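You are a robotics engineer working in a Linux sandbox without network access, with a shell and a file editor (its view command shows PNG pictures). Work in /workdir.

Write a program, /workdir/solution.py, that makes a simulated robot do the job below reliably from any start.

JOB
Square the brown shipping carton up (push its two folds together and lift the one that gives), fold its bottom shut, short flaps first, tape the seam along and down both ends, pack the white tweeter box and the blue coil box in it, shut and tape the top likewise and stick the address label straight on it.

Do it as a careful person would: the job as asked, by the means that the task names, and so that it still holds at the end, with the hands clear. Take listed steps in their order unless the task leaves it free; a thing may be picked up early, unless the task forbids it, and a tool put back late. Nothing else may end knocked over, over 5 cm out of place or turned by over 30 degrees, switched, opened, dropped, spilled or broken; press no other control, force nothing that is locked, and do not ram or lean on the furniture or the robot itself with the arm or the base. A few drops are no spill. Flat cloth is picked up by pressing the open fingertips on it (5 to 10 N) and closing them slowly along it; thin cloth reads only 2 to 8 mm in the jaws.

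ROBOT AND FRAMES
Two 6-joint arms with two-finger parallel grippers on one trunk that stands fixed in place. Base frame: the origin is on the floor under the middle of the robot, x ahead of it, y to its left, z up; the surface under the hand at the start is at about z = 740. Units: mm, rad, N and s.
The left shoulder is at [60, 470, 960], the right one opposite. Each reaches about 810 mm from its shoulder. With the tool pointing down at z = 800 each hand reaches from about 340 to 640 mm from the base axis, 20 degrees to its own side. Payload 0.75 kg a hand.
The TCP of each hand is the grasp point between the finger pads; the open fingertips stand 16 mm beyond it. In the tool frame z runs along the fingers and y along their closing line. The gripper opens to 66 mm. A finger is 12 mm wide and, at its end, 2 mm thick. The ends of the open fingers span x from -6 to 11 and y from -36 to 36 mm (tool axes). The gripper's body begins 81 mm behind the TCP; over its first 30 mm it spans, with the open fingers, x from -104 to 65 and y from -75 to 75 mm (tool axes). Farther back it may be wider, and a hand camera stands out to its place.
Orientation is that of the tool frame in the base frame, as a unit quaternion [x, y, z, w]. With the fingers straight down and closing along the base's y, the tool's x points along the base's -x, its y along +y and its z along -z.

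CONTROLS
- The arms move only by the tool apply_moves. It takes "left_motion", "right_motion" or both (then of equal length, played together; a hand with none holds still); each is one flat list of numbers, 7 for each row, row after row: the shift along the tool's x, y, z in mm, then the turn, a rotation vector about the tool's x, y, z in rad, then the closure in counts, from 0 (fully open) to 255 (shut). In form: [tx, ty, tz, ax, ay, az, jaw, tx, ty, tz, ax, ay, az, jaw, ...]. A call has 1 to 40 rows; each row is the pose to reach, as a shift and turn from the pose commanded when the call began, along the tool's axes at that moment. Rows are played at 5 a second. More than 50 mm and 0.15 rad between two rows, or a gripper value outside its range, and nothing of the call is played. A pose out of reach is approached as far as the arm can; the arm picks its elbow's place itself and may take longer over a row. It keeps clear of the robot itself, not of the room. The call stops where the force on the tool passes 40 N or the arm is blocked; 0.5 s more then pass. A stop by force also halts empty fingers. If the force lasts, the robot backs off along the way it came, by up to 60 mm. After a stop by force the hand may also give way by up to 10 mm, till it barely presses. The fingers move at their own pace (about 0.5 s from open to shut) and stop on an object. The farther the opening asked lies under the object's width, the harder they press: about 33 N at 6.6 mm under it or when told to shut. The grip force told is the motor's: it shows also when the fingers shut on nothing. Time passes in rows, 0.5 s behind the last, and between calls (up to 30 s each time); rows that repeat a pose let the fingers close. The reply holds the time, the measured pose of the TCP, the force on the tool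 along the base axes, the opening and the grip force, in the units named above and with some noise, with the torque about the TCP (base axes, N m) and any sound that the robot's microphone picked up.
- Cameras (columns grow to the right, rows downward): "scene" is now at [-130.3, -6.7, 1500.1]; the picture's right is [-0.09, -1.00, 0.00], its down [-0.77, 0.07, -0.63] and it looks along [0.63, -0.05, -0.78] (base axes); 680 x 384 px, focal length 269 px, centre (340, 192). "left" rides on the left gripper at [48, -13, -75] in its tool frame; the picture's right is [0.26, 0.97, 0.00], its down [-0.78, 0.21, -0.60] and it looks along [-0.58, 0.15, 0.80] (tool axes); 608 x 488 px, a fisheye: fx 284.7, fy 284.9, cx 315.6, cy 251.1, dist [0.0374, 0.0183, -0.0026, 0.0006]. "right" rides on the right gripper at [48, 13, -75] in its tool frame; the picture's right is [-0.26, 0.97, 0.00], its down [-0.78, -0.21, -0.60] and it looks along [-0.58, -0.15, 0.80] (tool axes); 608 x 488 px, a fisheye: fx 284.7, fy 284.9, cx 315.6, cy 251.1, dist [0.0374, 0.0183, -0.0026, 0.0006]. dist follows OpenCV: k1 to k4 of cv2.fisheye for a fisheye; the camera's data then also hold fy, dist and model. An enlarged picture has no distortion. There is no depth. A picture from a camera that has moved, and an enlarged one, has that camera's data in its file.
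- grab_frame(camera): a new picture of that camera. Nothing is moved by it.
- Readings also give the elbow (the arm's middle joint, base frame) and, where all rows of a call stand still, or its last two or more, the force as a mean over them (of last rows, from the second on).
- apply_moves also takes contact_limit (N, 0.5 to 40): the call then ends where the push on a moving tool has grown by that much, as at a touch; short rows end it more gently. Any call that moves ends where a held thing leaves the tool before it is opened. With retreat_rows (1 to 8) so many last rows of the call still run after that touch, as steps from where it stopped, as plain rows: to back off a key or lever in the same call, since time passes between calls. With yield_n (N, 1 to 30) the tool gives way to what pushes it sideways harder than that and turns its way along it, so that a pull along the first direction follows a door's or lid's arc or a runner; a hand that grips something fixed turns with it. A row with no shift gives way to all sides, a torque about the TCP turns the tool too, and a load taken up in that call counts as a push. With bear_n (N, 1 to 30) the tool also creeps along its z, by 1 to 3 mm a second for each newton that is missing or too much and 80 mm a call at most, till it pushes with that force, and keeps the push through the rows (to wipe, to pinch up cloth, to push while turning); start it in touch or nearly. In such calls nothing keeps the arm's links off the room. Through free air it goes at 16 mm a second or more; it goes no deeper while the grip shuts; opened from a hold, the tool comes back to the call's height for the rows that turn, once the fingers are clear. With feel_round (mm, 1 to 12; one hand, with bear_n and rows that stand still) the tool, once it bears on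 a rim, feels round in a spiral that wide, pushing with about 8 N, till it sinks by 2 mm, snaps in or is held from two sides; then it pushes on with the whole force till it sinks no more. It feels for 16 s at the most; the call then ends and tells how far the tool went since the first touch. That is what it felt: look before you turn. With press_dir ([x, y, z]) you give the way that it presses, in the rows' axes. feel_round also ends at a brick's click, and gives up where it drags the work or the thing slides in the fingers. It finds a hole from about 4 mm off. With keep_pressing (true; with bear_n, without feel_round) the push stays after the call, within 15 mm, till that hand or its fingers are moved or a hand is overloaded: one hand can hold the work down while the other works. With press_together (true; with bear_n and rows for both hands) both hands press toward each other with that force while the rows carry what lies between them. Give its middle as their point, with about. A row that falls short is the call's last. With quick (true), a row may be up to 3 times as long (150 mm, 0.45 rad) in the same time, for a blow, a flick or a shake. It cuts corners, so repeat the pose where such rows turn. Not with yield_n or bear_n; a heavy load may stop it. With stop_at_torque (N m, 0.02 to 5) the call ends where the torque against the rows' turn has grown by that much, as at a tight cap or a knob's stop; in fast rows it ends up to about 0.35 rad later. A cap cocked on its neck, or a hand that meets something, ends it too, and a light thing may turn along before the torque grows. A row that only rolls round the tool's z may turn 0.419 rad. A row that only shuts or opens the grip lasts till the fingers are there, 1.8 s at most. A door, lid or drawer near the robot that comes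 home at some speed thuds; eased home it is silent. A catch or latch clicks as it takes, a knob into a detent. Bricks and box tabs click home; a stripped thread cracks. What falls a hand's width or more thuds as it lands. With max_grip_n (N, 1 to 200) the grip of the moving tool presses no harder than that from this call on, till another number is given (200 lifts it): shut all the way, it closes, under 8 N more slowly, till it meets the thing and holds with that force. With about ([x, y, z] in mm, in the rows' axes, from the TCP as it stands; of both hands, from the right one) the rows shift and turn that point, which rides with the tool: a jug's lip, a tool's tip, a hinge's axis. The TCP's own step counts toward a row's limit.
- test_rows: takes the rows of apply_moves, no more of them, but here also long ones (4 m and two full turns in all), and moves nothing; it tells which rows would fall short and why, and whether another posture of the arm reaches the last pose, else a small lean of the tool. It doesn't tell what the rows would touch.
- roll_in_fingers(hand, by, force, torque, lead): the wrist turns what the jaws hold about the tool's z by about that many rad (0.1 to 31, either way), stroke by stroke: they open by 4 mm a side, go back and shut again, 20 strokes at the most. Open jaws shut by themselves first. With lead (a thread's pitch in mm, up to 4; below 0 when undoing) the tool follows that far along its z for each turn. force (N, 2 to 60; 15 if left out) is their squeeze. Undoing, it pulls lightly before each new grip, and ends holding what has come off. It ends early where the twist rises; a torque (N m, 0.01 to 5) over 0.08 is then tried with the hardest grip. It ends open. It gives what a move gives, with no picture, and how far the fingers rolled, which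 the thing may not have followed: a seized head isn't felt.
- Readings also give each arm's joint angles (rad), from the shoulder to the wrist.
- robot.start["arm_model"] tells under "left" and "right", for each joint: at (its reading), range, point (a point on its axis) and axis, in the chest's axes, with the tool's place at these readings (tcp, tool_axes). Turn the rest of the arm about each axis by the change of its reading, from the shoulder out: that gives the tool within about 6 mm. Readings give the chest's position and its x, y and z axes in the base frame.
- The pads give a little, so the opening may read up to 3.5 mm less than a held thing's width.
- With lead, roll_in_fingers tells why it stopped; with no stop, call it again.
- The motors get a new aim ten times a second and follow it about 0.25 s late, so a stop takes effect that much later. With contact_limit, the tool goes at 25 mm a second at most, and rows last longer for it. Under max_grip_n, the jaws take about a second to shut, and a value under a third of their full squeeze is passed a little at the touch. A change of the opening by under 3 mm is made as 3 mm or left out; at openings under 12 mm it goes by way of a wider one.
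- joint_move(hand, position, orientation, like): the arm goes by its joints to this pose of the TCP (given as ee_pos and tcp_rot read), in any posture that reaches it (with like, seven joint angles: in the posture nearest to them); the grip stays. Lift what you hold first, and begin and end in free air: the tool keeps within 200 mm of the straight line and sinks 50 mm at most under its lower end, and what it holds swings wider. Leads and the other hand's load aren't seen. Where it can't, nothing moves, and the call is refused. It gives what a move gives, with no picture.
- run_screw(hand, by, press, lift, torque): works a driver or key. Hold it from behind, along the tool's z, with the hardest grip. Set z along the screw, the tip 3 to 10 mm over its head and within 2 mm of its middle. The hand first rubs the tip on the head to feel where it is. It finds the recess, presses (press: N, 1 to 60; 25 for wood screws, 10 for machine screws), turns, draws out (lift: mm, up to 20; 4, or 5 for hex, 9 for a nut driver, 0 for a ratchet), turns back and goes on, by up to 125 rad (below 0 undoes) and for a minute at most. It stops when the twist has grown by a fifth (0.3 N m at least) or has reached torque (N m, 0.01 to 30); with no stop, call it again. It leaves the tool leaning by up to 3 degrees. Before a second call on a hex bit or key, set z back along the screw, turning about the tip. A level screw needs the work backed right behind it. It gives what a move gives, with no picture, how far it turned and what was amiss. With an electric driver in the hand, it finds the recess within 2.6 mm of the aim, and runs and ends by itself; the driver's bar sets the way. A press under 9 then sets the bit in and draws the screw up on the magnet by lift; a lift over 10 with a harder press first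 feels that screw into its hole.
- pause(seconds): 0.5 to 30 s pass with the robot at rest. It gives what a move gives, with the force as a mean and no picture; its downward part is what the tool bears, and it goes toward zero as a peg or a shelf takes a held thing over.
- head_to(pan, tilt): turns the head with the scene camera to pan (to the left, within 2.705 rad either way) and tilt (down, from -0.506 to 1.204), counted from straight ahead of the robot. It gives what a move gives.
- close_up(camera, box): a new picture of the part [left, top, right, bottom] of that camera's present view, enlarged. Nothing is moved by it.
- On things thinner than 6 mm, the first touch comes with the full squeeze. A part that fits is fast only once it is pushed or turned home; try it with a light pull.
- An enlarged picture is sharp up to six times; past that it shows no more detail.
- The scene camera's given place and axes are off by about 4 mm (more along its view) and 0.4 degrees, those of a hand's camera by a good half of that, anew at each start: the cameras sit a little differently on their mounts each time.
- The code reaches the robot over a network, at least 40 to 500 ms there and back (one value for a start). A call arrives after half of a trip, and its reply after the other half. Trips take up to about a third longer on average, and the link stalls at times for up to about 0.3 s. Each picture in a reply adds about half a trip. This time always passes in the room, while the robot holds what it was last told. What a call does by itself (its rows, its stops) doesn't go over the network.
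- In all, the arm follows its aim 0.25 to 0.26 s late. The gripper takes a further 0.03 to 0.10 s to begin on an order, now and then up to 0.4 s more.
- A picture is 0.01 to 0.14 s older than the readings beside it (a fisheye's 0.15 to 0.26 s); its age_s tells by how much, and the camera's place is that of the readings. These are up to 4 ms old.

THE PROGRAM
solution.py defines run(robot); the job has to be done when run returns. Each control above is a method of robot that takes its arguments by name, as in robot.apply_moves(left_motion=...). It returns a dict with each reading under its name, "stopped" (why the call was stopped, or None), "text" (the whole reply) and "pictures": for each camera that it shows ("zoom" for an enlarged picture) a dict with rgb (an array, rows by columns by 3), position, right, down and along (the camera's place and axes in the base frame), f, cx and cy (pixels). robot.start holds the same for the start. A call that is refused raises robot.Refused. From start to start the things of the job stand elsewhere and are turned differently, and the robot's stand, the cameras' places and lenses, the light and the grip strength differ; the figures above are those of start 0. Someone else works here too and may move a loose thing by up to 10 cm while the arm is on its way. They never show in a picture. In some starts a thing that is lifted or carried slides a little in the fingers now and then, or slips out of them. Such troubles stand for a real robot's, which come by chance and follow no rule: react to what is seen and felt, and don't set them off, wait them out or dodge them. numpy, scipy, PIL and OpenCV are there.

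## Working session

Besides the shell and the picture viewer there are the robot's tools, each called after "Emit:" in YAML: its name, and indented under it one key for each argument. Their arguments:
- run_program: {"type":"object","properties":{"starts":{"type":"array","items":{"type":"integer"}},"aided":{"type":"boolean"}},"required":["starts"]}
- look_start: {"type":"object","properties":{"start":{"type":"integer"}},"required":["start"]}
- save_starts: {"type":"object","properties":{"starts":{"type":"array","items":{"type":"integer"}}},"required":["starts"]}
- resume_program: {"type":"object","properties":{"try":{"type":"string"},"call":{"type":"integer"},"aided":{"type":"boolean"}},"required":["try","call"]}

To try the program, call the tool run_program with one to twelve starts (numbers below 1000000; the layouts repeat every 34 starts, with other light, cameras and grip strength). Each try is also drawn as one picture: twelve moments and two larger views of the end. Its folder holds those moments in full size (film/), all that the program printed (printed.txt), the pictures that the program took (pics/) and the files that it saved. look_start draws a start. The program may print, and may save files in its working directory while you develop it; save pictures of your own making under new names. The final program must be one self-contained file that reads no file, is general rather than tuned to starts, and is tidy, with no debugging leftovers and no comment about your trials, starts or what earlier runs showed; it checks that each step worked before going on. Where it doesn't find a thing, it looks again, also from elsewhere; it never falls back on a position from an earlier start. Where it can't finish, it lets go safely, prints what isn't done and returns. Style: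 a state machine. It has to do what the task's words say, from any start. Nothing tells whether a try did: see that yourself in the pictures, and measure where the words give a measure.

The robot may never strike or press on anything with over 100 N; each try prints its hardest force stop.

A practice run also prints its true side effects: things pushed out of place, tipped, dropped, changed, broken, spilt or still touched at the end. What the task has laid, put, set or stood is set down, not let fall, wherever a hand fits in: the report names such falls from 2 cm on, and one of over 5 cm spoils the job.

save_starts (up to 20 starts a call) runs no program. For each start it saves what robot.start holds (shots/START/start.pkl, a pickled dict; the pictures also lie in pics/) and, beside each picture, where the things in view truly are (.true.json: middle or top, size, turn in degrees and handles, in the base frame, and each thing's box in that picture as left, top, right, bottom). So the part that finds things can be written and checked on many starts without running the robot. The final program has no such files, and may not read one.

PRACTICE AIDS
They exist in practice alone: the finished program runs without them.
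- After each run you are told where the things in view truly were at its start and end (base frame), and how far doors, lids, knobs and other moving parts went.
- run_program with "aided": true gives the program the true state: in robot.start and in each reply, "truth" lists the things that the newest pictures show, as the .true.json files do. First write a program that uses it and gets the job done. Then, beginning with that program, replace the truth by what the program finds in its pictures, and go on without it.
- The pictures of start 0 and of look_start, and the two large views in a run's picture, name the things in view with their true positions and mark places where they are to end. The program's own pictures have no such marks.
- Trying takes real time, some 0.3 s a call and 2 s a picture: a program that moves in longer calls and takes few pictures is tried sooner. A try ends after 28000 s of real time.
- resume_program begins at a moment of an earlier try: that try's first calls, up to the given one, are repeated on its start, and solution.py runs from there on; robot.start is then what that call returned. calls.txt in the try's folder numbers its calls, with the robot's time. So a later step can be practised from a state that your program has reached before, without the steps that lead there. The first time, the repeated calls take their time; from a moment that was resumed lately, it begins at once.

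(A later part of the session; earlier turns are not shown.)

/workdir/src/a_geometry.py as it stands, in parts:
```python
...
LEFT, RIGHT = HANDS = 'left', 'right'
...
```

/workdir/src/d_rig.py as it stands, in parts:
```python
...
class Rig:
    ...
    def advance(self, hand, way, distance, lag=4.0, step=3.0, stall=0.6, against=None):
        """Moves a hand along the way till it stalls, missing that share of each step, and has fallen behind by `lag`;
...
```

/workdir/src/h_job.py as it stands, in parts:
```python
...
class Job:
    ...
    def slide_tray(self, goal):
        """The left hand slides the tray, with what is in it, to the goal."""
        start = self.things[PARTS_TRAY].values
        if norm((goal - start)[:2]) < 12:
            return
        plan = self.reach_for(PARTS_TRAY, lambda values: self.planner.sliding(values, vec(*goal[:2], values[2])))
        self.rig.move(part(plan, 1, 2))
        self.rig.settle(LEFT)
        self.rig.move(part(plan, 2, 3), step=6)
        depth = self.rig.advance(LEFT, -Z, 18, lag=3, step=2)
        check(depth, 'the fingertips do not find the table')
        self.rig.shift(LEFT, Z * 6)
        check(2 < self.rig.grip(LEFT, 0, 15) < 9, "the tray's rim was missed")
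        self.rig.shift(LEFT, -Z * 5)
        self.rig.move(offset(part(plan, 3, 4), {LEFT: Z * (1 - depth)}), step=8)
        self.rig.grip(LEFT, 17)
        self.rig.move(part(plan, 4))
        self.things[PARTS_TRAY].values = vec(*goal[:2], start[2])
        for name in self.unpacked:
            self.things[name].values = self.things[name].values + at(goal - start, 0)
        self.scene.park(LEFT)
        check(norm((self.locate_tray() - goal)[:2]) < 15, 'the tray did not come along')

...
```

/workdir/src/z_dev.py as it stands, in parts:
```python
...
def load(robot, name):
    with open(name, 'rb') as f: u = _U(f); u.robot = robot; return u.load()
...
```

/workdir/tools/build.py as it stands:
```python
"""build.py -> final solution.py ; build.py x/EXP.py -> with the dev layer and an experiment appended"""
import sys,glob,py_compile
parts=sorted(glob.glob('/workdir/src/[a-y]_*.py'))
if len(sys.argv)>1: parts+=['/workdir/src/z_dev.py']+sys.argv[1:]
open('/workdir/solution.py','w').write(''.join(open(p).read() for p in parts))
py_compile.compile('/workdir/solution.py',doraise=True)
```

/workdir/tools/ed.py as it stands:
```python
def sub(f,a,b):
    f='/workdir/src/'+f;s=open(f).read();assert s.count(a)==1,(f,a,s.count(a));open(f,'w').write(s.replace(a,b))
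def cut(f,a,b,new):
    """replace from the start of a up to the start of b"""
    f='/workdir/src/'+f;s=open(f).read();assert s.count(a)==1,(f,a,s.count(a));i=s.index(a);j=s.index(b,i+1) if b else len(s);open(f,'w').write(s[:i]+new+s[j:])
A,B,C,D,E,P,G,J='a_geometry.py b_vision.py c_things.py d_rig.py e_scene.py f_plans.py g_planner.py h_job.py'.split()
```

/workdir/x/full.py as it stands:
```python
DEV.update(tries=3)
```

View /workdir/runs/107_start4/pics/000_scene.png

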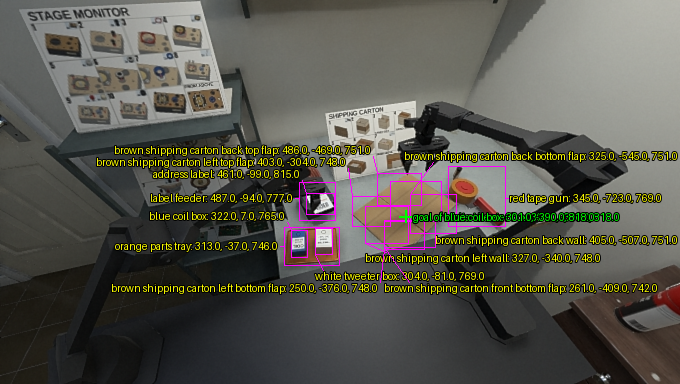

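```bash
cd /workdir && python3 - <<'E'
import pickle,numpy as np
np.set_printoptions(precision=0,suppress=True,linewidth=200)
L=pickle.load(open('scratch/layouts.pkl','rb'))
for n in (4,11,14,18,25):
    V,e=L[n]; print(n,{k[:6]:v for k,v in V.items()},e)
E
python3 - <<'E'
import cv2
im=cv2.imread('/workdir/shots/4/pics/000_scene.png'); cv2.imwrite('/workdir/scratch/m1.png',cv2.resize(im[30:330,130:560],None,fx=2.6,fy=2.6,interpolation=cv2.INTER_CUBIC))
E
```

```text
4 {'carton': array([ 373., -439.,  -65.]), 'tray': array([313., -37.,  79.]), 'white': array([304., -81.,  77.]), 'blue': array([322.,   7.,  81.]), 'tape g': array([ 254., -748.,    5.]), 'label ': array([461., -99.,  10.])} (np.float64(205.0), np.float64(80.0), 590.0)
11 {'tray': array([ 380.,  -88., -168.]), 'white': array([ 424.,  -78., -170.]), 'blue': array([ 336.,  -97., -166.]), 'carton': array([ 416., -413.,  -98.]), 'tape g': array([ 454., -750.,   25.]), 'label ': array([556., -23.,   5.])} (np.float64(265.0), np.float64(145.0), 590.0)
14 {'carton': array([ 401., -388.,  -94.]), 'tray': array([ 336.,    6., -165.]), 'white': array([ 380.,   17., -167.]), 'blue': array([ 292.,   -5., -163.]), 'tape g': array([ 384., -772.,   10.]), 'label ': array([508., -14., -11.])} (np.float64(225.0), np.float64(140.0), 590.0)
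18 {'carton': array([ 423., -439.,  -74.]), 'tray': array([310., -45., -90.]), 'white': array([310.,   0., -92.]), 'blue': array([310., -90., -88.]), 'tape g': array([ 325., -746.,   14.]), 'label ': array([462.,   3.,   2.])} (np.float64(220.0), np.float64(150.0), np.float64(594.158134999616))
25 {'carton': array([ 420., -430.,  -90.]), 'tray': array([ 311., -106.,   90.]), 'white': array([ 311., -151.,   88.]), 'blue': array([311., -61.,  92.]), 'tape g': array([ 338., -730.,    5.]), 'label ': array([499., -25.,   0.])} (np.float64(205.0), np.float64(145.0), 590.0)
```

View /workdir/scratch/m1.png

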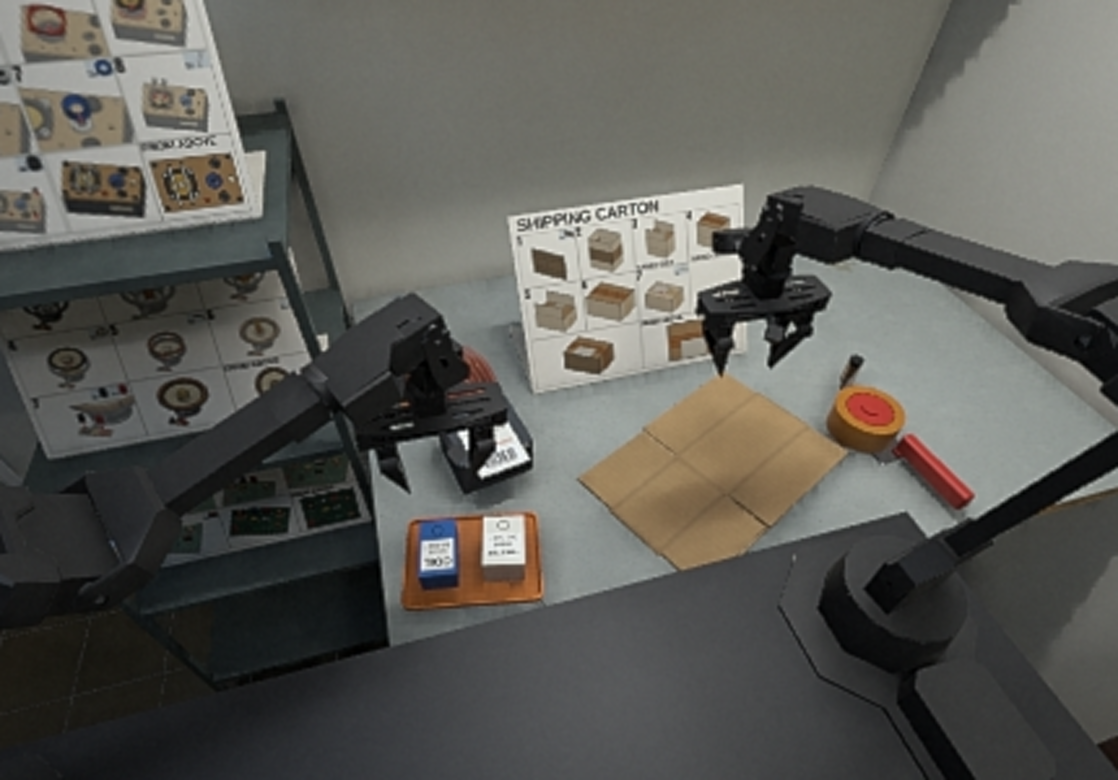

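```bash
cd /workdir && for r in runs/106_*; do awk -v r=$(basename $r) '/STATE/{s=$2} (s~/pack|tidy|make_room/)&&/adv .* l /{print r,s,$3,$5,$7,$8}' $r/log.txt; done | awk '{split($4,a,","); if (a[2]>150) print}' | head -30; python3 - <<'E'
import pickle
L=pickle.load(open('/workdir/scratch/layouts.pkl','rb'))
print({n:int(L[n][1][1]) for n in (1,2,5,6,11,12,14,15,19,24,25,31)})
E
cat /tmp/bash_jobs.1000/2aec6b380e33/stdout
```

```text
106_start1 pack2 12 299,191,742 -2,-0,2 F-3,6,14
106_start1 tidy_up2 12 301,192,742 -1,-0,2 F-6,6,16
106_start12 tidy_up 10 329,190,744 -1,-1,2 F-4,4,12
106_start15 tidy_up 10 315,198,744 -1,2,2 F-5,5,14
106_start19 tidy_up 12 392,163,745 1,-1,5 F-8,7,12
106_start2 make_room 12 475,180,741 -1,-2,1 F-5,4,8
106_start2 pack2 12 475,203,741 -0,-1,1 F-6,4,5
106_start2 tidy_up2 12 436,194,741 -2,0,1 F-9,6,9
106_start24 pack2 14 423,200,743 1,-2,5 F-10,6,10
106_start24 tidy_up2 12 407,205,743 -2,-1,3 F-7,5,10
106_start25 pack2 12 302,168,743 -2,-0,3 F-8,11,14
106_start25 tidy_up2 None 312,161,741 1,-2,3 F-11,11,14
106_start25 tidy_up2 10 309,163,742 -2,0,-0 F-7,8,9
106_start31 tidy_up2 10 400,155,743 -2,2,1 F-11,8,11
106_start5 pack2 None 438,181,742 3,-4,4 F-3,2,6
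106_start5 tidy_up2 10 413,187,742 -2,-0,-0 F-8,5,11
106_start6 make_room 6 410,183,744 -3,1,-2 F-0,1,9
106_start6 tidy_up 10 413,204,744 -1,0,2 F0,1,10
{1: 190, 2: 185, 5: 190, 6: 195, 11: 145, 12: 185, 14: 140, 15: 190, 19: 140, 24: 195, 25: 145, 31: 145}
#!/bin/bash
# mockall.sh START... : only the failures
cd /workdir; for i in ${@:-$(seq 0 33)}; do echo $i; done | xargs -P 2 -I{} sh -c 'python3 tools/mock.py {} 2>&1 | tail -4 | tr "\n" " " | sed "s/.*| \([^|]*| [^|]*\)$/\1/; s/Not done.*mock/mock/" | cut -c1-200; echo' | grep . | sed 's/.*job is done.*mock \([0-9]*\) calls \([0-9]*\).*/ok\1(\2)/' | tr '\n' ' ' | sed 's/ \([a-z_2]* [0-9]* |\)/\n\1/g'; echo
```

```bash
cd /workdir/tools && python3 - <<'E'
from ed import *
sub(J,"self.rig.advance(LEFT, -Z, 18, lag=3, step=2)","self.rig.advance(LEFT, -Z, 22, lag=2.5, step=2)")
E
```

```text
(no output)
```

```bash
cat /tmp/bash_jobs.1000/2aec6b380e33/stdout | tail -n +4; cd /workdir; python3 tools/build.py x/full.py
```

```text
ok0(367) ok1(382) ok3(374) lay_out: there is no room to square the carton
tidy_up 19 | mock 4 calls 32 rows 314 pics 1  ok2(383) ok6(370) ok5(384) ok7(368) ok8(342) ok10(361) ok9(362) ok11(368) ok12(396) ok13(377) ok14(349) ok15(378) ok16(378) ok17(358) ok18(370) ok19(385) 
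```

```bash
cat /tmp/bash_jobs.1000/2aec6b380e33/stdout | tail -n +6 | cut -c150-900; cat /tmp/bash_jobs.1000/2aec6b380e33/stderr
```

```text
real	13m4.360s
user	24m22.991s
sys	0m4.308s
```

```bash
tail -n +4 /tmp/bash_jobs.1000/2aec6b380e33/stdout | awk '{print length($0)}'; tail -n +4 /tmp/bash_jobs.1000/2aec6b380e33/stdout | tail -c 300
```

```text
73
200
ok0(367) ok1(382) ok3(374) lay_out: there is no room to square the carton
tidy_up 19 | mock 4 calls 32 rows 314 pics 1  ok2(383) ok6(370) ok5(384) ok7(368) ok8(342) ok10(361) ok9(362) ok11(368) ok12(396) ok13(377) ok14(349) ok15(378) ok16(378) ok17(358) ok18(370) ok19(385) 
```

Emit:
run_program:
  starts: [6,11,12,15,31,19,14,7,10,16,17,18]
  aided: true

```text
start 6: the program ran to its end; ended at 1635 s after 755 calls; force stops 0; side effects: none; picture: runs/108_start6/film.png
truly, at the start (base frame, mm): brown shipping carton middle [436.0, -279.0, 742.0], turned -93.0 degrees; white tweeter box middle [407.0, 59.0, 769.0], turned -96.0 degrees; brown shipping carton inside top [391.0, -277.0, 818.0], turned -93.0 degrees; blue coil box middle [401.0, -31.0, 765.0], turned -92.0 degrees; address label middle [547.0, 42.0, 815.0], turned -82.0 degrees; brown shipping carton back bottom flap middle [338.0, -423.0, 751.0], turned to 0.0 degrees (shut 90.0, open 0.0); brown shipping carton front bottom flap middle [347.0, -274.0, 742.0], turned to 0.0 degrees (shut 90.0, open 0.0); brown shipping carton left bottom flap middle [353.0, -239.0, 748.0], turned to 0.0 degrees (shut 90.0, open 0.0); brown shipping carton back wall middle [427.0, -429.0, 751.0], turned to 178.0 degrees (shut 90.0, open 0.0); orange parts tray middle [404.0, 14.0, 746.0], turned -94.0 degrees; brown shipping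 carton left wall middle [438.0, -244.0, 748.0], turned to 2.0 degrees (shut 90.0, open 0.0); brown shipping carton back top flap middle [516.0, -434.0, 751.0], turned to 0.0 degrees (shut 90.0, open 0.0); label feeder middle [573.0, 45.0, 777.0], turned -82.0 degrees; brown shipping carton front top flap middle [525.0, -285.0, 742.0], turned to 0.0 degrees (shut 90.0, open 0.0); brown shipping carton left top flap middle [523.0, -249.0, 748.0], turned to 0.0 degrees (shut 90.0, open 0.0)
truly, at the end (base frame, mm): brown shipping carton middle [272.0, -182.0, 792.0], turned 85.0 degrees; blue coil box middle [366.0, -184.0, 811.0], turned -93.0 degrees; address label middle [547.0, 42.0, 815.0], turned -82.0 degrees; red tape gun middle [465.0, -700.0, 769.0], turned 24.0 degrees; lid middle [-80.0, -730.0, 973.0], turned 90.0 degrees; orange parts tray middle [407.0, 18.0, 746.0], turned -94.0 degrees; brown shipping carton right wall middle [358.0, -76.0, 792.0], turned to 89.4 degrees (shut 90.0, open 0.0); brown shipping carton right top flap middle [355.0, -114.0, 838.0], turned to 91.7 degrees (shut 90.0, open 0.0); spray can middle [-80.0, -730.0, 889.0], turned 90.0 degrees
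truly, parts that move: brown shipping carton back bottom flap turns from 90 (shut) to 0 (open) degrees: 0 at the start, -30.8 to 90.4 on the way, 90 at the end; brown shipping carton front bottom flap turns from 90 (shut) to 0 (open) degrees: 0 at the start, 0 to 90.3 on the way, 90 at the end; brown shipping carton left bottom flap turns from 90 (shut) to 0 (open) degrees: 0 at the start, 0 to 160.6 on the way, 89.7 at the end; brown shipping carton back wall turns from 90 (shut) to 0 (open) degrees: 178 at the start, 45 to 178 on the way, 90.6 at the end; brown shipping carton left wall turns from 90 (shut) to 0 (open) degrees: 2 at the start, 2 to 135 on the way, 89.4 at the end; brown shipping carton back top flap turns from 90 (shut) to 0 (open) degrees: 0 at the start, -31.7 to 90.4 on the way, 52.6 at the end; brown shipping carton front top flap turns from 90 (shut) to 0 (open) degrees: 0 at the start, -2.3 to 90.4 on the way, 51.5 at the end; brown shipping carton left top flap turns from 90 (shut) to 0 (open) degrees: 0 at the start, 0 to 156.6 on the way, 88.3 at the end
survey 0 | make_room 60 | lay_out 87 | push_open 144 | raise_fold 174 | overbend 176 | stand_up 188 | stand_up: a row was out of reach
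find_carton 211 | fold_short 218 | fold_long 234 | hold_flaps 253 | take_gun 273 | tape 282 | check_tape 303 | hold_flaps 307 | take_gun 389 | tape 398 | check_tape 419 | lay_over 423 | stand_up2 445 | pack2 473 | pack2 518 | fold_short2 536 | fold_long2 595 | fold_long: the long flaps do not lie shut
fold_short2 610 | fold_long2 645 | hold_flaps2 664 | hold_flaps: the carton does not stay in its place
hold_flaps2 688 | hold_flaps: the carton does not stay in its place
hold_flaps2 710 | hold_flaps: the carton does not stay in its place
tidy_up2 732 | Not done: shut the top, stick the label on straight.
calls 755

start 11: the program ran to its end; ended at 2091 s after 957 calls; force stops 0; side effects: none; picture: runs/108_start11/film.png
truly, at the start (base frame, mm): white tweeter box middle [424.0, -78.0, 769.0], turned -170.0 degrees; brown shipping carton inside top [382.0, -333.0, 818.0], turned -98.0 degrees; blue coil box middle [336.0, -97.0, 765.0], turned -166.0 degrees; address label middle [556.0, -23.0, 815.0], turned -85.0 degrees; brown shipping carton front bottom flap middle [338.0, -327.0, 742.0], turned to 0.0 degrees (shut 90.0, open 0.0); brown shipping carton left bottom flap middle [346.0, -292.0, 748.0], turned to 0.0 degrees (shut 90.0, open 0.0); brown shipping carton back bottom flap middle [317.0, -475.0, 751.0], turned to 0.0 degrees (shut 90.0, open 0.0); brown shipping carton left wall middle [431.0, -304.0, 748.0], turned to 2.0 degrees (shut 90.0, open 0.0); brown shipping carton back wall middle [405.0, -487.0, 751.0], turned to 178.0 degrees (shut 90.0, open 0.0); brown shipping carton left top flap middle [515.0, -315.0, 748.0], turned to 0.0 degrees (shut 90.0, open 0.0); brown shipping carton front top flap middle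 [514.0, -351.0, 742.0], turned to 0.0 degrees (shut 90.0, open 0.0); brown shipping carton back top flap middle [494.0, -499.0, 751.0], turned to 0.0 degrees (shut 90.0, open 0.0); orange parts tray middle [380.0, -88.0, 746.0], turned -168.0 degrees
truly, at the end (base frame, mm): brown shipping carton middle [444.0, -280.0, 792.0], turned -85.0 degrees; address label middle [341.0, -287.0, 845.0], turned -175.0 degrees; lid middle [-80.0, -780.0, 973.0], turned 90.0 degrees; red tape gun middle [531.0, -712.0, 769.0], turned 23.0 degrees; spray can middle [-80.0, -780.0, 889.0], turned 90.0 degrees; brown shipping carton right wall middle [376.0, -399.0, 792.0], turned to 88.9 degrees (shut 90.0, open 0.0); brown shipping carton right top flap middle [373.0, -360.0, 839.0], turned to 89.9 degrees (shut 90.0, open 0.0)
truly, parts that move: brown shipping carton front bottom flap turns from 90 (shut) to 0 (open) degrees: 0 at the start, 0 to 90.3 on the way, 90 at the end; brown shipping carton left bottom flap turns from 90 (shut) to 0 (open) degrees: 0 at the start, 0 to 160.1 on the way, 89.7 at the end; brown shipping carton back bottom flap turns from 90 (shut) to 0 (open) degrees: 0 at the start, -29.3 to 90.3 on the way, 90 at the end; brown shipping carton left wall turns from 90 (shut) to 0 (open) degrees: 2 at the start, 2 to 135 on the way, 88.9 at the end; brown shipping carton back wall turns from 90 (shut) to 0 (open) degrees: 178 at the start, 45 to 178 on the way, 91.1 at the end; brown shipping carton left top flap turns from 90 (shut) to 0 (open) degrees: 0 at the start, -1.7 to 157.1 on the way, 89.9 at the end; brown shipping carton front top flap turns from 90 (shut) to 0 (open) degrees: 0 at the start, -2.6 to 90.3 on the way, 90 at the end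; brown shipping carton back top flap turns from 90 (shut) to 0 (open) degrees: 0 at the start, -29.8 to 90.3 on the way, 90.2 at the end
survey 0 | make_room 60 | lay_out 87 | push_open 131 | raise_fold 162 | overbend 164 | stand_up 177 | fold_short 204 | fold_long 220 | hold_flaps 239 | take_gun 267 | tape 276 | check_tape 297 | hold_flaps 301 | take_gun 384 | tape 393 | check_tape 414 | lay_over 418 | stand_up2 443 | pack2 473 | pack: the tray did not come along
pack2 502 | pack: the white box has slipped
pack2 544 | pack2 563 | fold_short2 581 | fold_long2 642 | hold_flaps2 661 | take_gun2 686 | tape2 695 | check_tape2 716 | hold_flaps2 720 | take_gun2 805 | tape2 814 | check_tape2 835 | take_label2 839 | lay_label2 875 | press_label2 902 | tidy_up2 933 | The job is done.
calls 957

start 12: the program ran to its end; ended at 1202 s after 566 calls; force stops 0; side effects: none; picture: runs/108_start12/film.png
truly, at the start (base frame, mm): white tweeter box middle [329.0, -28.0, 769.0], turned 88.0 degrees; brown shipping carton inside top [424.0, -372.0, 818.0], turned 85.0 degrees; blue coil box middle [328.0, 62.0, 765.0], turned 92.0 degrees; address label middle [465.0, 41.0, 815.0], turned -83.0 degrees; orange parts tray middle [328.0, 17.0, 746.0], turned 90.0 degrees; brown shipping carton right top flap middle [309.0, -177.0, 744.0], turned to -0.0 degrees (shut 90.0, open 0.0); brown shipping carton back top flap middle [303.0, -212.0, 751.0], turned to 0.0 degrees (shut 90.0, open 0.0); label feeder middle [491.0, 44.0, 777.0], turned -83.0 degrees; brown shipping carton left wall middle [376.0, -404.0, 748.0], turned to 2.0 degrees (shut 90.0, open 0.0); brown shipping carton left top flap middle [292.0, -397.0, 748.0], turned to 0.0 degrees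 (shut 90.0, open 0.0); brown shipping carton front top flap middle [291.0, -361.0, 742.0], turned to 0.0 degrees (shut 90.0, open 0.0); brown shipping carton back wall middle [391.0, -219.0, 751.0], turned to 178.0 degrees (shut 90.0, open 0.0); brown shipping carton left bottom flap middle [461.0, -410.0, 748.0], turned to 0.0 degrees (shut 90.0, open 0.0); brown shipping carton front bottom flap middle [468.0, -376.0, 742.0], turned to 0.0 degrees (shut 90.0, open 0.0); brown shipping carton back bottom flap middle [480.0, -226.0, 751.0], turned to 0.0 degrees (shut 90.0, open 0.0); red tape gun middle [369.0, -682.0, 769.0], turned 19.0 degrees
truly, at the end (base frame, mm): brown shipping carton middle [432.0, -188.0, 866.0], turned 90.0 degrees; white tweeter box middle [334.0, -24.0, 769.0], turned 87.0 degrees; brown shipping carton inside top [355.0, -188.0, 911.0], turned 90.0 degrees; blue coil box middle [335.0, 65.0, 765.0], turned 92.0 degrees; address label middle [465.0, 41.0, 815.0], turned -83.0 degrees; red tape gun middle [326.0, -698.0, 789.0], turned -4.0 degrees; brown shipping carton right wall middle [355.0, -76.0, 866.0], turned to 90.1 degrees (shut 90.0, open 0.0); orange parts tray middle [335.0, 20.0, 746.0], turned 90.0 degrees; brown shipping carton right bottom flap middle [356.0, -115.0, 913.0], turned to 90.0 degrees (shut 90.0, open 0.0); label feeder middle [491.0, 44.0, 777.0], turned -83.0 degrees; brown shipping carton right top flap middle [356.0, -77.0, 782.0], turned to 0.7 degrees (shut 90.0, open 0.0); brown shipping carton back bottom flap middle [317.0, -188.0, 917.0], turned to 90.3 degrees (shut 90.0, open 0.0)
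truly, parts that move: brown shipping carton right top flap turns from 90 (shut) to 0 (open) degrees: -0 at the start, -0.1 to 0.7 on the way, 0.7 at the end; brown shipping carton back top flap turns from 90 (shut) to 0 (open) degrees: 0 at the start, -0.5 to 3.5 on the way, 1.4 at the end; brown shipping carton left wall turns from 90 (shut) to 0 (open) degrees: 2 at the start, 2 to 135 on the way, 90.1 at the end; brown shipping carton left top flap turns from 90 (shut) to 0 (open) degrees: 0 at the start, 0 to 0.4 on the way, 0.3 at the end; brown shipping carton front top flap turns from 90 (shut) to 0 (open) degrees: 0 at the start, -1.7 to 4.1 on the way, 0.3 at the end; brown shipping carton back wall turns from 90 (shut) to 0 (open) degrees: 178 at the start, 45 to 178 on the way, 89.9 at the end; brown shipping carton left bottom flap turns from 90 (shut) to 0 (open) degrees: 0 at the start, 0 to 159.2 on the way, 90 at the end; brown shipping carton front bottom flap turns from 90 (shut) to 0 (open) degrees: 0 at the start, -0.1 to 90.3 on the way, 90.1 at the end
survey 0 | make_room 60 | lay_out 87 | push_open 192 | raise_fold 224 | overbend 226 | stand_up 237 | fold_short 264 | fold_long 278 | hold_flaps 296 | take_gun 316 | tape 325 | check_tape 346 | hold_flaps 350 | take_gun 432 | tape 441 | tape: the right hand has lost what it held
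hold_flaps 461 | take_gun 477 | take_gun: the tape gun cannot be found
hold_flaps 488 | take_gun 507 | take_gun: the tape gun cannot be found
hold_flaps 518 | take_gun 532 | take_gun: the tape gun cannot be found
tidy_up 543 | Not done: shut the bottom, pack the boxes, shut the top, stick the label on straight.
calls 566

start 15: the program ran to its end; ended at 1401 s after 555 calls; force stops 1, the hardest at 40 N; side effects: none; picture: runs/108_start15/film.png
truly, at the start (base frame, mm): white tweeter box middle [335.0, -65.0, 769.0], turned 96.0 degrees; brown shipping carton inside top [411.0, -275.0, 818.0], turned -127.0 degrees; blue coil box middle [322.0, 24.0, 765.0], turned 100.0 degrees; address label middle [498.0, 46.0, 815.0], turned -63.0 degrees; orange parts tray middle [329.0, -20.0, 746.0], turned 98.0 degrees; label feeder middle [521.0, 58.0, 777.0], turned -63.0 degrees; brown shipping carton back bottom flap middle [285.0, -367.0, 751.0], turned to 0.0 degrees (shut 90.0, open 0.0); brown shipping carton front bottom flap middle [376.0, -248.0, 742.0], turned to 0.0 degrees (shut 90.0, open 0.0); brown shipping carton back wall middle [356.0, -421.0, 751.0], turned to 178.0 degrees (shut 90.0, open 0.0); brown shipping carton left bottom flap middle [400.0, -222.0, 748.0], turned to 0.0 degrees (shut 90.0, open 0.0); brown shipping carton right bottom flap middle [267.0, -398.0, 744.0], turned to -0.0 degrees (shut 90.0, open 0.0); brown shipping carton left wall middle [468.0, -274.0, 748.0], turned to 2.0 degrees (shut 90.0, open 0.0); brown shipping carton back top flap middle [426.0, -475.0, 751.0], turned to 0.0 degrees (shut 90.0, open 0.0); brown shipping carton front top flap middle [517.0, -356.0, 742.0], turned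 to 0.0 degrees (shut 90.0, open 0.0); brown shipping carton left top flap middle [535.0, -325.0, 748.0], turned to 0.0 degrees (shut 90.0, open 0.0); red grille cloth middle [736.0, 57.0, 761.0], its own corners [[753.0, 146.0, 741.0], [817.0, 50.0, 741.0], [637.0, 3.0, 741.0], [667.0, 51.0, 777.0]], 23% lying open
truly, at the end (base frame, mm): brown shipping carton middle [429.0, -286.0, 792.0], turned 93.0 degrees; white tweeter box middle [522.0, -278.0, 768.0], turned 93.0 degrees; brown shipping carton inside top [505.0, -282.0, 748.0], turned 93.0 degrees; blue coil box middle [522.0, -279.0, 812.0], turned 92.0 degrees; address label middle [498.0, 46.0, 815.0], turned -63.0 degrees; red tape gun middle [417.0, -703.0, 769.0], turned 8.0 degrees; orange parts tray middle [334.0, -19.0, 746.0], turned 98.0 degrees; label feeder middle [521.0, 58.0, 777.0], turned -63.0 degrees; lid middle [-130.0, -730.0, 973.0], turned 90.0 degrees; brown shipping carton left top flap middle [511.0, -395.0, 877.0], turned to -1.4 degrees (shut 90.0, open 0.0)
truly, parts that move: brown shipping carton back bottom flap turns from 90 (shut) to 0 (open) degrees: 0 at the start, -29.6 to 90.3 on the way, 90.1 at the end; brown shipping carton front bottom flap turns from 90 (shut) to 0 (open) degrees: 0 at the start, 0 to 90.3 on the way, 90.1 at the end; brown shipping carton back wall turns from 90 (shut) to 0 (open) degrees: 178 at the start, 45 to 178 on the way, 90.1 at the end; brown shipping carton left bottom flap turns from 90 (shut) to 0 (open) degrees: 0 at the start, 0 to 159.8 on the way, 89.9 at the end; brown shipping carton right bottom flap turns from 90 (shut) to 0 (open) degrees: -0 at the start, -0 to 157.8 on the way, 89.8 at the end; brown shipping carton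 left wall turns from 90 (shut) to 0 (open) degrees: 2 at the start, 2 to 135 on the way, 89.9 at the end; brown shipping carton back top flap turns from 90 (shut) to 0 (open) degrees: 0 at the start, -54.1 to 3.4 on the way, -26.5 at the end; brown shipping carton front top flap turns from 90 (shut) to 0 (open) degrees: 0 at the start, -2.7 to 3 on the way, -1.5 at the end
survey 0 | make_room 60 | lay_out 85 | push_open 125 | raise_fold 157 | overbend 159 | stand_up 171 | fold_short 198 | fold_long 212 | hold_flaps 229 | take_gun 249 | tape 258 | check_tape 279 | hold_flaps 283 | take_gun 342 | tape 351 | check_tape 372 | lay_over 376 | stand_up2 401 | stand_up: stopped in row 2 (right hand): the force on the tool passed its limit at 40 N (the readings are from after the stop); the commanded pose is now the measured one
find_carton2 425 | pack2 429 | pack2 470 | fold_short2 509 | fold_short: there is no room to move the carton
fold_short2 532 | fold_short: there is no room to move the carton
fold_short2 533 | fold_short: there is no room to move the carton
tidy_up2 534 | Not done: shut the top, stick the label on straight.
calls 555

start 31: the program ran to its end; ended at 1938 s after 798 calls; force stops 0; side effects: none; picture: runs/108_start31/film.png
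truly, at the start (base frame, mm): white tweeter box middle [393.0, 12.0, 769.0], turned -98.0 degrees; brown shipping carton inside top [453.0, -310.0, 818.0], turned -76.0 degrees; blue coil box middle [384.0, -78.0, 765.0], turned -94.0 degrees; address label middle [530.0, -18.0, 815.0], turned -98.0 degrees; brown shipping carton back bottom flap middle [446.0, -466.0, 751.0], turned to 0.0 degrees (shut 90.0, open 0.0); brown shipping carton front bottom flap middle [410.0, -321.0, 742.0], turned to 0.0 degrees (shut 90.0, open 0.0); brown shipping carton back wall middle [533.0, -445.0, 751.0], turned to 178.0 degrees (shut 90.0, open 0.0); brown shipping carton left bottom flap middle [406.0, -286.0, 748.0], turned to 0.0 degrees (shut 90.0, open 0.0); brown shipping carton left wall middle [488.0, -265.0, 748.0], turned to 2.0 degrees (shut 90.0, open 0.0); brown shipping carton back top flap middle [619.0, -424.0, 751.0], turned to 0.0 degrees (shut 90.0, open 0.0); orange parts tray middle [388.0, -33.0, 746.0], turned -96.0 degrees; brown shipping carton front top flap middle [583.0, -278.0, 742.0], turned to 0.0 degrees (shut 90.0, open 0.0); brown shipping carton left top flap middle [571.0, -245.0, 748.0], turned to 0.0 degrees (shut 90.0, open 0.0); red tape gun middle [470.0, -708.0, 769.0], turned 15.0 degrees; label feeder middle [556.0, -21.0, 777.0], turned -98.0 degrees; carton leaflet middle [816.0, -334.0, 873.0], turned -83.0 degrees
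truly, at the end (base frame, mm): brown shipping carton middle [276.0, -226.0, 793.0], turned 84.0 degrees; blue coil box middle [371.0, -234.0, 812.0], turned -96.0 degrees; address label middle [530.0, -18.0, 815.0], turned -98.0 degrees; red tape gun middle [464.0, -709.0, 769.0], turned 16.0 degrees; lid middle [-80.0, -780.0, 973.0], turned 90.0 degrees; orange parts tray middle [392.0, -29.0, 746.0], turned -97.0 degrees; spray can middle [-80.0, -780.0, 889.0], turned 90.0 degrees
truly, parts that move: brown shipping carton back bottom flap turns from 90 (shut) to 0 (open) degrees: 0 at the start, -29.2 to 90.3 on the way, 89.9 at the end; brown shipping carton front bottom flap turns from 90 (shut) to 0 (open) degrees: 0 at the start, 0 to 90.3 on the way, 89.9 at the end; brown shipping carton back wall turns from 90 (shut) to 0 (open) degrees: 178 at the start, 45 to 178 on the way, 89.6 at the end; brown shipping carton left bottom flap turns from 90 (shut) to 0 (open) degrees: 0 at the start, 0 to 154.3 on the way, 89.7 at the end; brown shipping carton left wall turns from 90 (shut) to 0 (open) degrees: 2 at the start, 2 to 135 on the way, 90.4 at the end; brown shipping carton back top flap turns from 90 (shut) to 0 (open) degrees: 0 at the start, -30.8 to 90.6 on the way, 53.1 at the end; brown shipping carton front top flap turns from 90 (shut) to 0 (open) degrees: 0 at the start, -2.3 to 90.6 on the way, 52.5 at the end; brown shipping carton left top flap turns from 90 (shut) to 0 (open) degrees: 0 at the start, 0 to 157.5 on the way, 92.2 at the end
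survey 0 | make_room 60 | lay_out 90 | push_open 132 | raise_fold 162 | overbend 164 | stand_up 176 | fold_short 203 | fold_long 219 | hold_flaps 238 | take_gun 267 | tape 276 | check_tape 297 | hold_flaps 301 | take_gun 360 | tape 369 | check_tape 390 | lay_over 394 | stand_up2 439 | pack2 467 | pack2 513 | fold_short2 529 | fold_long2 585 | fold_long: the long flaps do not lie shut
fold_short2 600 | fold_long2 635 | fold_long: the long flaps do not lie shut
fold_short2 650 | fold_long2 687 | hold_flaps2 707 | hold_flaps: the carton does not stay in its place
hold_flaps2 731 | hold_flaps: the carton does not stay in its place
hold_flaps2 753 | hold_flaps: the carton does not stay in its place
tidy_up2 775 | Not done: shut the top, stick the label on straight.
calls 798

start 19: the program ran to its end; ended at 2001 s after 941 calls; force stops 1, the hardest at 40 N; side effects: none; picture: runs/108_start19/film.png
truly, at the start (base frame, mm): white tweeter box middle [385.0, 25.0, 769.0], turned -92.0 degrees; brown shipping carton inside top [479.0, -331.0, 818.0], turned -102.0 degrees; blue coil box middle [385.0, -65.0, 765.0], turned -88.0 degrees; address label middle [549.0, -25.0, 815.0], turned -90.0 degrees; brown shipping carton back bottom flap middle [406.0, -469.0, 751.0], turned to 0.0 degrees (shut 90.0, open 0.0); brown shipping carton front bottom flap middle [436.0, -322.0, 742.0], turned to 0.0 degrees (shut 90.0, open 0.0); brown shipping carton left bottom flap middle [447.0, -288.0, 748.0], turned to 0.0 degrees (shut 90.0, open 0.0); brown shipping carton back wall middle [493.0, -487.0, 751.0], turned to 178.0 degrees (shut 90.0, open 0.0); brown shipping carton left wall middle [530.0, -305.0, 748.0], turned to 2.0 degrees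 (shut 90.0, open 0.0); brown shipping carton back top flap middle [580.0, -505.0, 751.0], turned to 0.0 degrees (shut 90.0, open 0.0); brown shipping carton front top flap middle [610.0, -358.0, 742.0], turned to 0.0 degrees (shut 90.0, open 0.0); brown shipping carton left top flap middle [613.0, -322.0, 748.0], turned to 0.0 degrees (shut 90.0, open 0.0); red tape gun middle [480.0, -705.0, 769.0], turned 5.0 degrees
truly, at the end (base frame, mm): brown shipping carton middle [437.0, -235.0, 792.0], turned -98.0 degrees; address label middle [335.0, -220.0, 845.0], turned 172.0 degrees; red tape gun middle [477.0, -703.0, 769.0], turned 5.0 degrees; lid middle [-80.0, -780.0, 973.0], turned 90.0 degrees; orange parts tray middle [387.0, -16.0, 746.0], turned -94.0 degrees; spray can middle [-80.0, -780.0, 889.0], turned 90.0 degrees; brown shipping carton left wall middle [376.0, -115.0, 792.0], turned to 88.9 degrees (shut 90.0, open 0.0)
truly, parts that move: brown shipping carton back bottom flap turns from 90 (shut) to 0 (open) degrees: 0 at the start, -30.8 to 90.3 on the way, 90 at the end; brown shipping carton front bottom flap turns from 90 (shut) to 0 (open) degrees: 0 at the start, 0 to 90.3 on the way, 90 at the end; brown shipping carton left bottom flap turns from 90 (shut) to 0 (open) degrees: 0 at the start, 0 to 161.1 on the way, 89.7 at the end; brown shipping carton back wall turns from 90 (shut) to 0 (open) degrees: 178 at the start, 45 to 178 on the way, 91.1 at the end; brown shipping carton left wall turns from 90 (shut) to 0 (open) degrees: 2 at the start, 2 to 135 on the way, 88.9 at the end; brown shipping carton back top flap turns from 90 (shut) to 0 (open) degrees: 0 at the start, -30.3 to 90.4 on the way, 90.3 at the end; brown shipping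 carton front top flap turns from 90 (shut) to 0 (open) degrees: 0 at the start, -2.2 to 90.5 on the way, 90.1 at the end; brown shipping carton left top flap turns from 90 (shut) to 0 (open) degrees: 0 at the start, 0 to 158.3 on the way, 90 at the end
survey 0 | make_room 60 | lay_out 89 | push_open 136 | raise_fold 169 | overbend 171 | stand_up 184 | fold_short 210 | fold_long 226 | hold_flaps 246 | take_gun 271 | tape 280 | check_tape 301 | hold_flaps 305 | take_gun 382 | tape 391 | check_tape 412 | lay_over 416 | stand_up2 440 | pack2 468 | pack2 512 | fold_short2 528 | fold_long2 585 | fold_long: stopped in row 2 (right hand): the force on the tool passed its limit at 40 N (the readings are from after the stop); the commanded pose is now the measured one
fold_short2 603 | fold_long2 639 | hold_flaps2 655 | take_gun2 676 | tape2 685 | check_tape2 706 | hold_flaps2 710 | take_gun2 792 | tape2 801 | check_tape2 822 | take_label2 826 | lay_label2 861 | press_label2 888 | tidy_up2 920 | The job is done.
calls 941

start 14: the program ran to its end; ended at 1920 s after 851 calls; force stops 0; side effects: none; picture: runs/108_start14/film.png
truly, at the start (base frame, mm): brown shipping carton middle [406.0, -313.0, 742.0], turned -94.0 degrees; white tweeter box middle [380.0, 17.0, 769.0], turned -167.0 degrees; brown shipping carton inside top [362.0, -310.0, 818.0], turned -94.0 degrees; blue coil box middle [292.0, -5.0, 765.0], turned -163.0 degrees; address label middle [508.0, -14.0, 815.0], turned -101.0 degrees; orange parts tray middle [336.0, 6.0, 746.0], turned -165.0 degrees; brown shipping carton left bottom flap middle [324.0, -272.0, 748.0], turned to 0.0 degrees (shut 90.0, open 0.0); brown shipping carton front bottom flap middle [318.0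, -307.0, 742.0], turned to 0.0 degrees (shut 90.0, open 0.0); brown shipping carton left wall middle [409.0, -278.0, 748.0], turned to 2.0 degrees (shut 90.0, open 0.0); label feeder middle [533.0, -19.0, 777.0], turned -101.0 degrees; brown shipping carton back bottom flap middle [307.0, -456.0, 751.0], turned to 0.0 degrees (shut 90.0, open 0.0); brown shipping carton back wall middle [395.0, -463.0, 751.0], turned to 178.0 degrees (shut 90.0, open 0.0); brown shipping carton left top flap middle [494.0, -285.0, 748.0], turned to 0.0 degrees (shut 90.0, open 0.0); brown shipping carton front top flap middle [495.0, -320.0, 742.0], turned to 0.0 degrees (shut 90.0, open 0.0); brown shipping carton back top flap middle [484.0, -469.0, 751.0], turned to 0.0 degrees (shut 90.0, open 0.0); red grille cloth middle [736.0, 7.0, 761.0], its own corners [[753.0, 96.0, 741.0], [817.0, -1.0, 741.0], [637.0, -47.0, 741.0], [668.0, 1.0, 777.0]], 23% lying open
truly, at the end (base frame, mm): brown shipping carton middle [421.0, -201.0, 792.0], turned -95.0 degrees; address label middle [322.0, -192.0, 845.0], turned 174.0 degrees; red tape gun middle [462.0, -743.0, 769.0], turned 10.0 degrees; orange parts tray middle [339.0, 8.0, 746.0], turned -168.0 degrees; brown shipping carton left wall middle [354.0, -83.0, 792.0], turned to 90.2 degrees (shut 90.0, open 0.0); brown shipping carton left top flap middle [351.0, -121.0, 839.0], turned to 89.9 degrees (shut 90.0, open 0.0); lid middle [-130.0, -780.0, 973.0], turned 90.0 degrees
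truly, parts that move: brown shipping carton left bottom flap turns from 90 (shut) to 0 (open) degrees: 0 at the start, 0 to 155.8 on the way, 89.7 at the end; brown shipping carton front bottom flap turns from 90 (shut) to 0 (open) degrees: 0 at the start, 0 to 90.3 on the way, 90 at the end; brown shipping carton left wall turns from 90 (shut) to 0 (open) degrees: 2 at the start, 2 to 135 on the way, 90.2 at the end; brown shipping carton back bottom flap turns from 90 (shut) to 0 (open) degrees: 0 at the start, -31.2 to 90.3 on the way, 90 at the end; brown shipping carton back wall turns from 90 (shut) to 0 (open) degrees: 178 at the start, 45 to 178 on the way, 89.8 at the end; brown shipping carton left top flap turns from 90 (shut) to 0 (open) degrees: 0 at the start, 0 to 158.1 on the way, 89.9 at the end; brown shipping carton front top flap turns from 90 (shut) to 0 (open) degrees: 0 at the start, -2.1 to 90.4 on the way, 90.2 at the end; brown shipping carton back top flap turns from 90 (shut) to 0 (open) degrees: 0 at the start, -31.9 to 90.4 on the way, 90.3 at the end
survey 0 | make_room 60 | lay_out 86 | push_open 125 | raise_fold 158 | overbend 160 | stand_up 171 | fold_short 198 | fold_long 214 | hold_flaps 231 | hold_flaps: the carton cannot be found
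hold_flaps 249 | take_gun 300 | tape 309 | check_tape 330 | hold_flaps 334 | take_gun 408 | tape 417 | check_tape 438 | lay_over 442 | stand_up2 481 | pack2 508 | pack2 528 | fold_short2 546 | fold_long2 580 | hold_flaps2 600 | take_gun2 624 | tape2 633 | check_tape2 654 | hold_flaps2 658 | take_gun2 732 | tape2 741 | check_tape2 762 | take_label2 766 | lay_label2 779 | press_label2 800 | tidy_up2 830 | The job is done.
calls 851

start 7: the program ran to its end; ended at 2195 s after 967 calls; force stops 0; side effects: none; picture: runs/108_start7/film.png
truly, at the start (base frame, mm): brown shipping carton middle [397.0, -307.0, 742.0], turned -58.0 degrees; white tweeter box middle [357.0, -45.0, 769.0], turned 101.0 degrees; brown shipping carton inside top [359.0, -330.0, 818.0], turned -58.0 degrees; blue coil box middle [337.0, 43.0, 765.0], turned 105.0 degrees; address label middle [509.0, 70.0, 815.0], turned -110.0 degrees; orange parts tray middle [347.0, -1.0, 746.0], turned 103.0 degrees; label feeder middle [534.0, 61.0, 777.0], turned -110.0 degrees; brown shipping carton back wall middle [475.0, -435.0, 751.0], turned to 178.0 degrees (shut 90.0, open 0.0); brown shipping carton back bottom flap middle [399.0, -481.0, 751.0], turned to 0.0 degrees (shut 90.0, open 0.0); brown shipping carton left wall middle [378.0, -277.0, 748.0], turned to 2.0 degrees (shut 90.0, open 0.0); brown shipping carton back top flap middle [551.0, -388.0, 751.0], turned to 0.0 degrees (shut 90.0, open 0.0); brown shipping carton front bottom flap middle [321.0, -353.0, 742.0], turned to 0.0 degrees (shut 90.0, open 0.0); brown shipping carton left bottom flap middle [306.0, -321.0, 748.0], turned to 0.0 degrees (shut 90.0, open 0.0); brown shipping carton front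 top flap middle [472.0, -260.0, 742.0], turned to 0.0 degrees (shut 90.0, open 0.0); brown shipping carton left top flap middle [451.0, -232.0, 748.0], turned to 0.0 degrees (shut 90.0, open 0.0); carton leaflet middle [757.0, -304.0, 873.0], turned -93.0 degrees
truly, at the end (base frame, mm): brown shipping carton middle [427.0, -218.0, 792.0], turned -89.0 degrees; address label middle [325.0, -218.0, 845.0], turned -179.0 degrees; red tape gun middle [459.0, -683.0, 769.0], turned 18.0 degrees; orange parts tray middle [346.0, 0.0, 746.0], turned 103.0 degrees; brown shipping carton left wall middle [348.0, -109.0, 792.0], turned to 89.6 degrees (shut 90.0, open 0.0); label feeder middle [535.0, 59.0, 777.0], turned -109.0 degrees; lid middle [-130.0, -730.0, 973.0], turned 90.0 degrees; brown shipping carton left top flap middle [349.0, -147.0, 839.0], turned to 90.3 degrees (shut 90.0, open 0.0)
truly, parts that move: brown shipping carton back wall turns from 90 (shut) to 0 (open) degrees: 178 at the start, 45 to 178 on the way, 90.4 at the end; brown shipping carton back bottom flap turns from 90 (shut) to 0 (open) degrees: 0 at the start, -29.3 to 90.3 on the way, 90 at the end; brown shipping carton left wall turns from 90 (shut) to 0 (open) degrees: 2 at the start, 2 to 135 on the way, 89.6 at the end; brown shipping carton back top flap turns from 90 (shut) to 0 (open) degrees: 0 at the start, -29.9 to 90.6 on the way, 90.3 at the end; brown shipping carton front bottom flap turns from 90 (shut) to 0 (open) degrees: 0 at the start, 0 to 90.4 on the way, 90 at the end; brown shipping carton left bottom flap turns from 90 (shut) to 0 (open) degrees: 0 at the start, 0 to 159.6 on the way, 89.7 at the end; brown shipping carton front top flap turns from 90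 (shut) to 0 (open) degrees: 0 at the start, -2 to 90.6 on the way, 90.2 at the end; brown shipping carton left top flap turns from 90 (shut) to 0 (open) degrees: 0 at the start, 0 to 157.1 on the way, 90.3 at the end
survey 0 | make_room 60 | lay_out 88 | push_open 127 | raise_fold 157 | overbend 159 | stand_up 171 | fold_short 195 | fold_long 231 | hold_flaps 251 | take_gun 277 | tape 286 | tape: the right hand has lost what it held
hold_flaps 295 | take_gun 318 | tape 327 | check_tape 348 | hold_flaps 352 | take_gun 425 | tape 434 | check_tape 455 | check_tape: the seam is not taped
hold_flaps 459 | take_gun 476 | tape 485 | check_tape 506 | lay_over 510 | stand_up2 532 | pack2 559 | pack: the tray did not come along
pack2 604 | pack2 623 | fold_short2 641 | fold_long2 678 | hold_flaps2 697 | take_gun2 723 | tape2 732 | check_tape2 753 | hold_flaps2 757 | take_gun2 839 | tape2 848 | check_tape2 869 | take_label2 873 | lay_label2 888 | press_label2 916 | tidy_up2 944 | The job is done.
calls 967

start 10: the program ran to its end; ended at 836 s after 374 calls; force stops 0; side effects: none; picture: runs/108_start10/film.png
truly, at the start (base frame, mm): brown shipping carton middle [432.0, -266.0, 742.0], turned -114.0 degrees; white tweeter box middle [372.0, -56.0, 769.0], turned 95.0 degrees; brown shipping carton inside top [391.0, -248.0, 818.0], turned -114.0 degrees; blue coil box middle [361.0, 33.0, 765.0], turned 99.0 degrees; address label middle [508.0, 36.0, 815.0], turned -100.0 degrees; brown shipping carton back top flap middle [453.0, -439.0, 751.0], turned to 0.0 degrees (shut 90.0, open 0.0); brown shipping carton back wall middle [372.0, -403.0, 751.0], turned to 178.0 degrees (shut 90.0, open 0.0); brown shipping carton front top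 flap middle [513.0, -302.0, 742.0], turned to 0.0 degrees (shut 90.0, open 0.0); brown shipping carton left top flap middle [524.0, -268.0, 748.0], turned to 0.0 degrees (shut 90.0, open 0.0); brown shipping carton left wall middle [446.0, -234.0, 748.0], turned to 2.0 degrees (shut 90.0, open 0.0); orange parts tray middle [366.0, -11.0, 746.0], turned 97.0 degrees; brown shipping carton back bottom flap middle [290.0, -367.0, 751.0], turned to 0.0 degrees (shut 90.0, open 0.0); brown shipping carton front bottom flap middle [351.0, -230.0, 742.0], turned to 0.0 degrees (shut 90.0, open 0.0); brown shipping carton left bottom flap middle [368.0, -200.0, 748.0], turned to 0.0 degrees (shut 90.0, open 0.0); label feeder middle [533.0, 31.0, 777.0], turned -100.0 degrees; carton leaflet middle [753.0, -289.0, 873.0], turned -91.0 degrees
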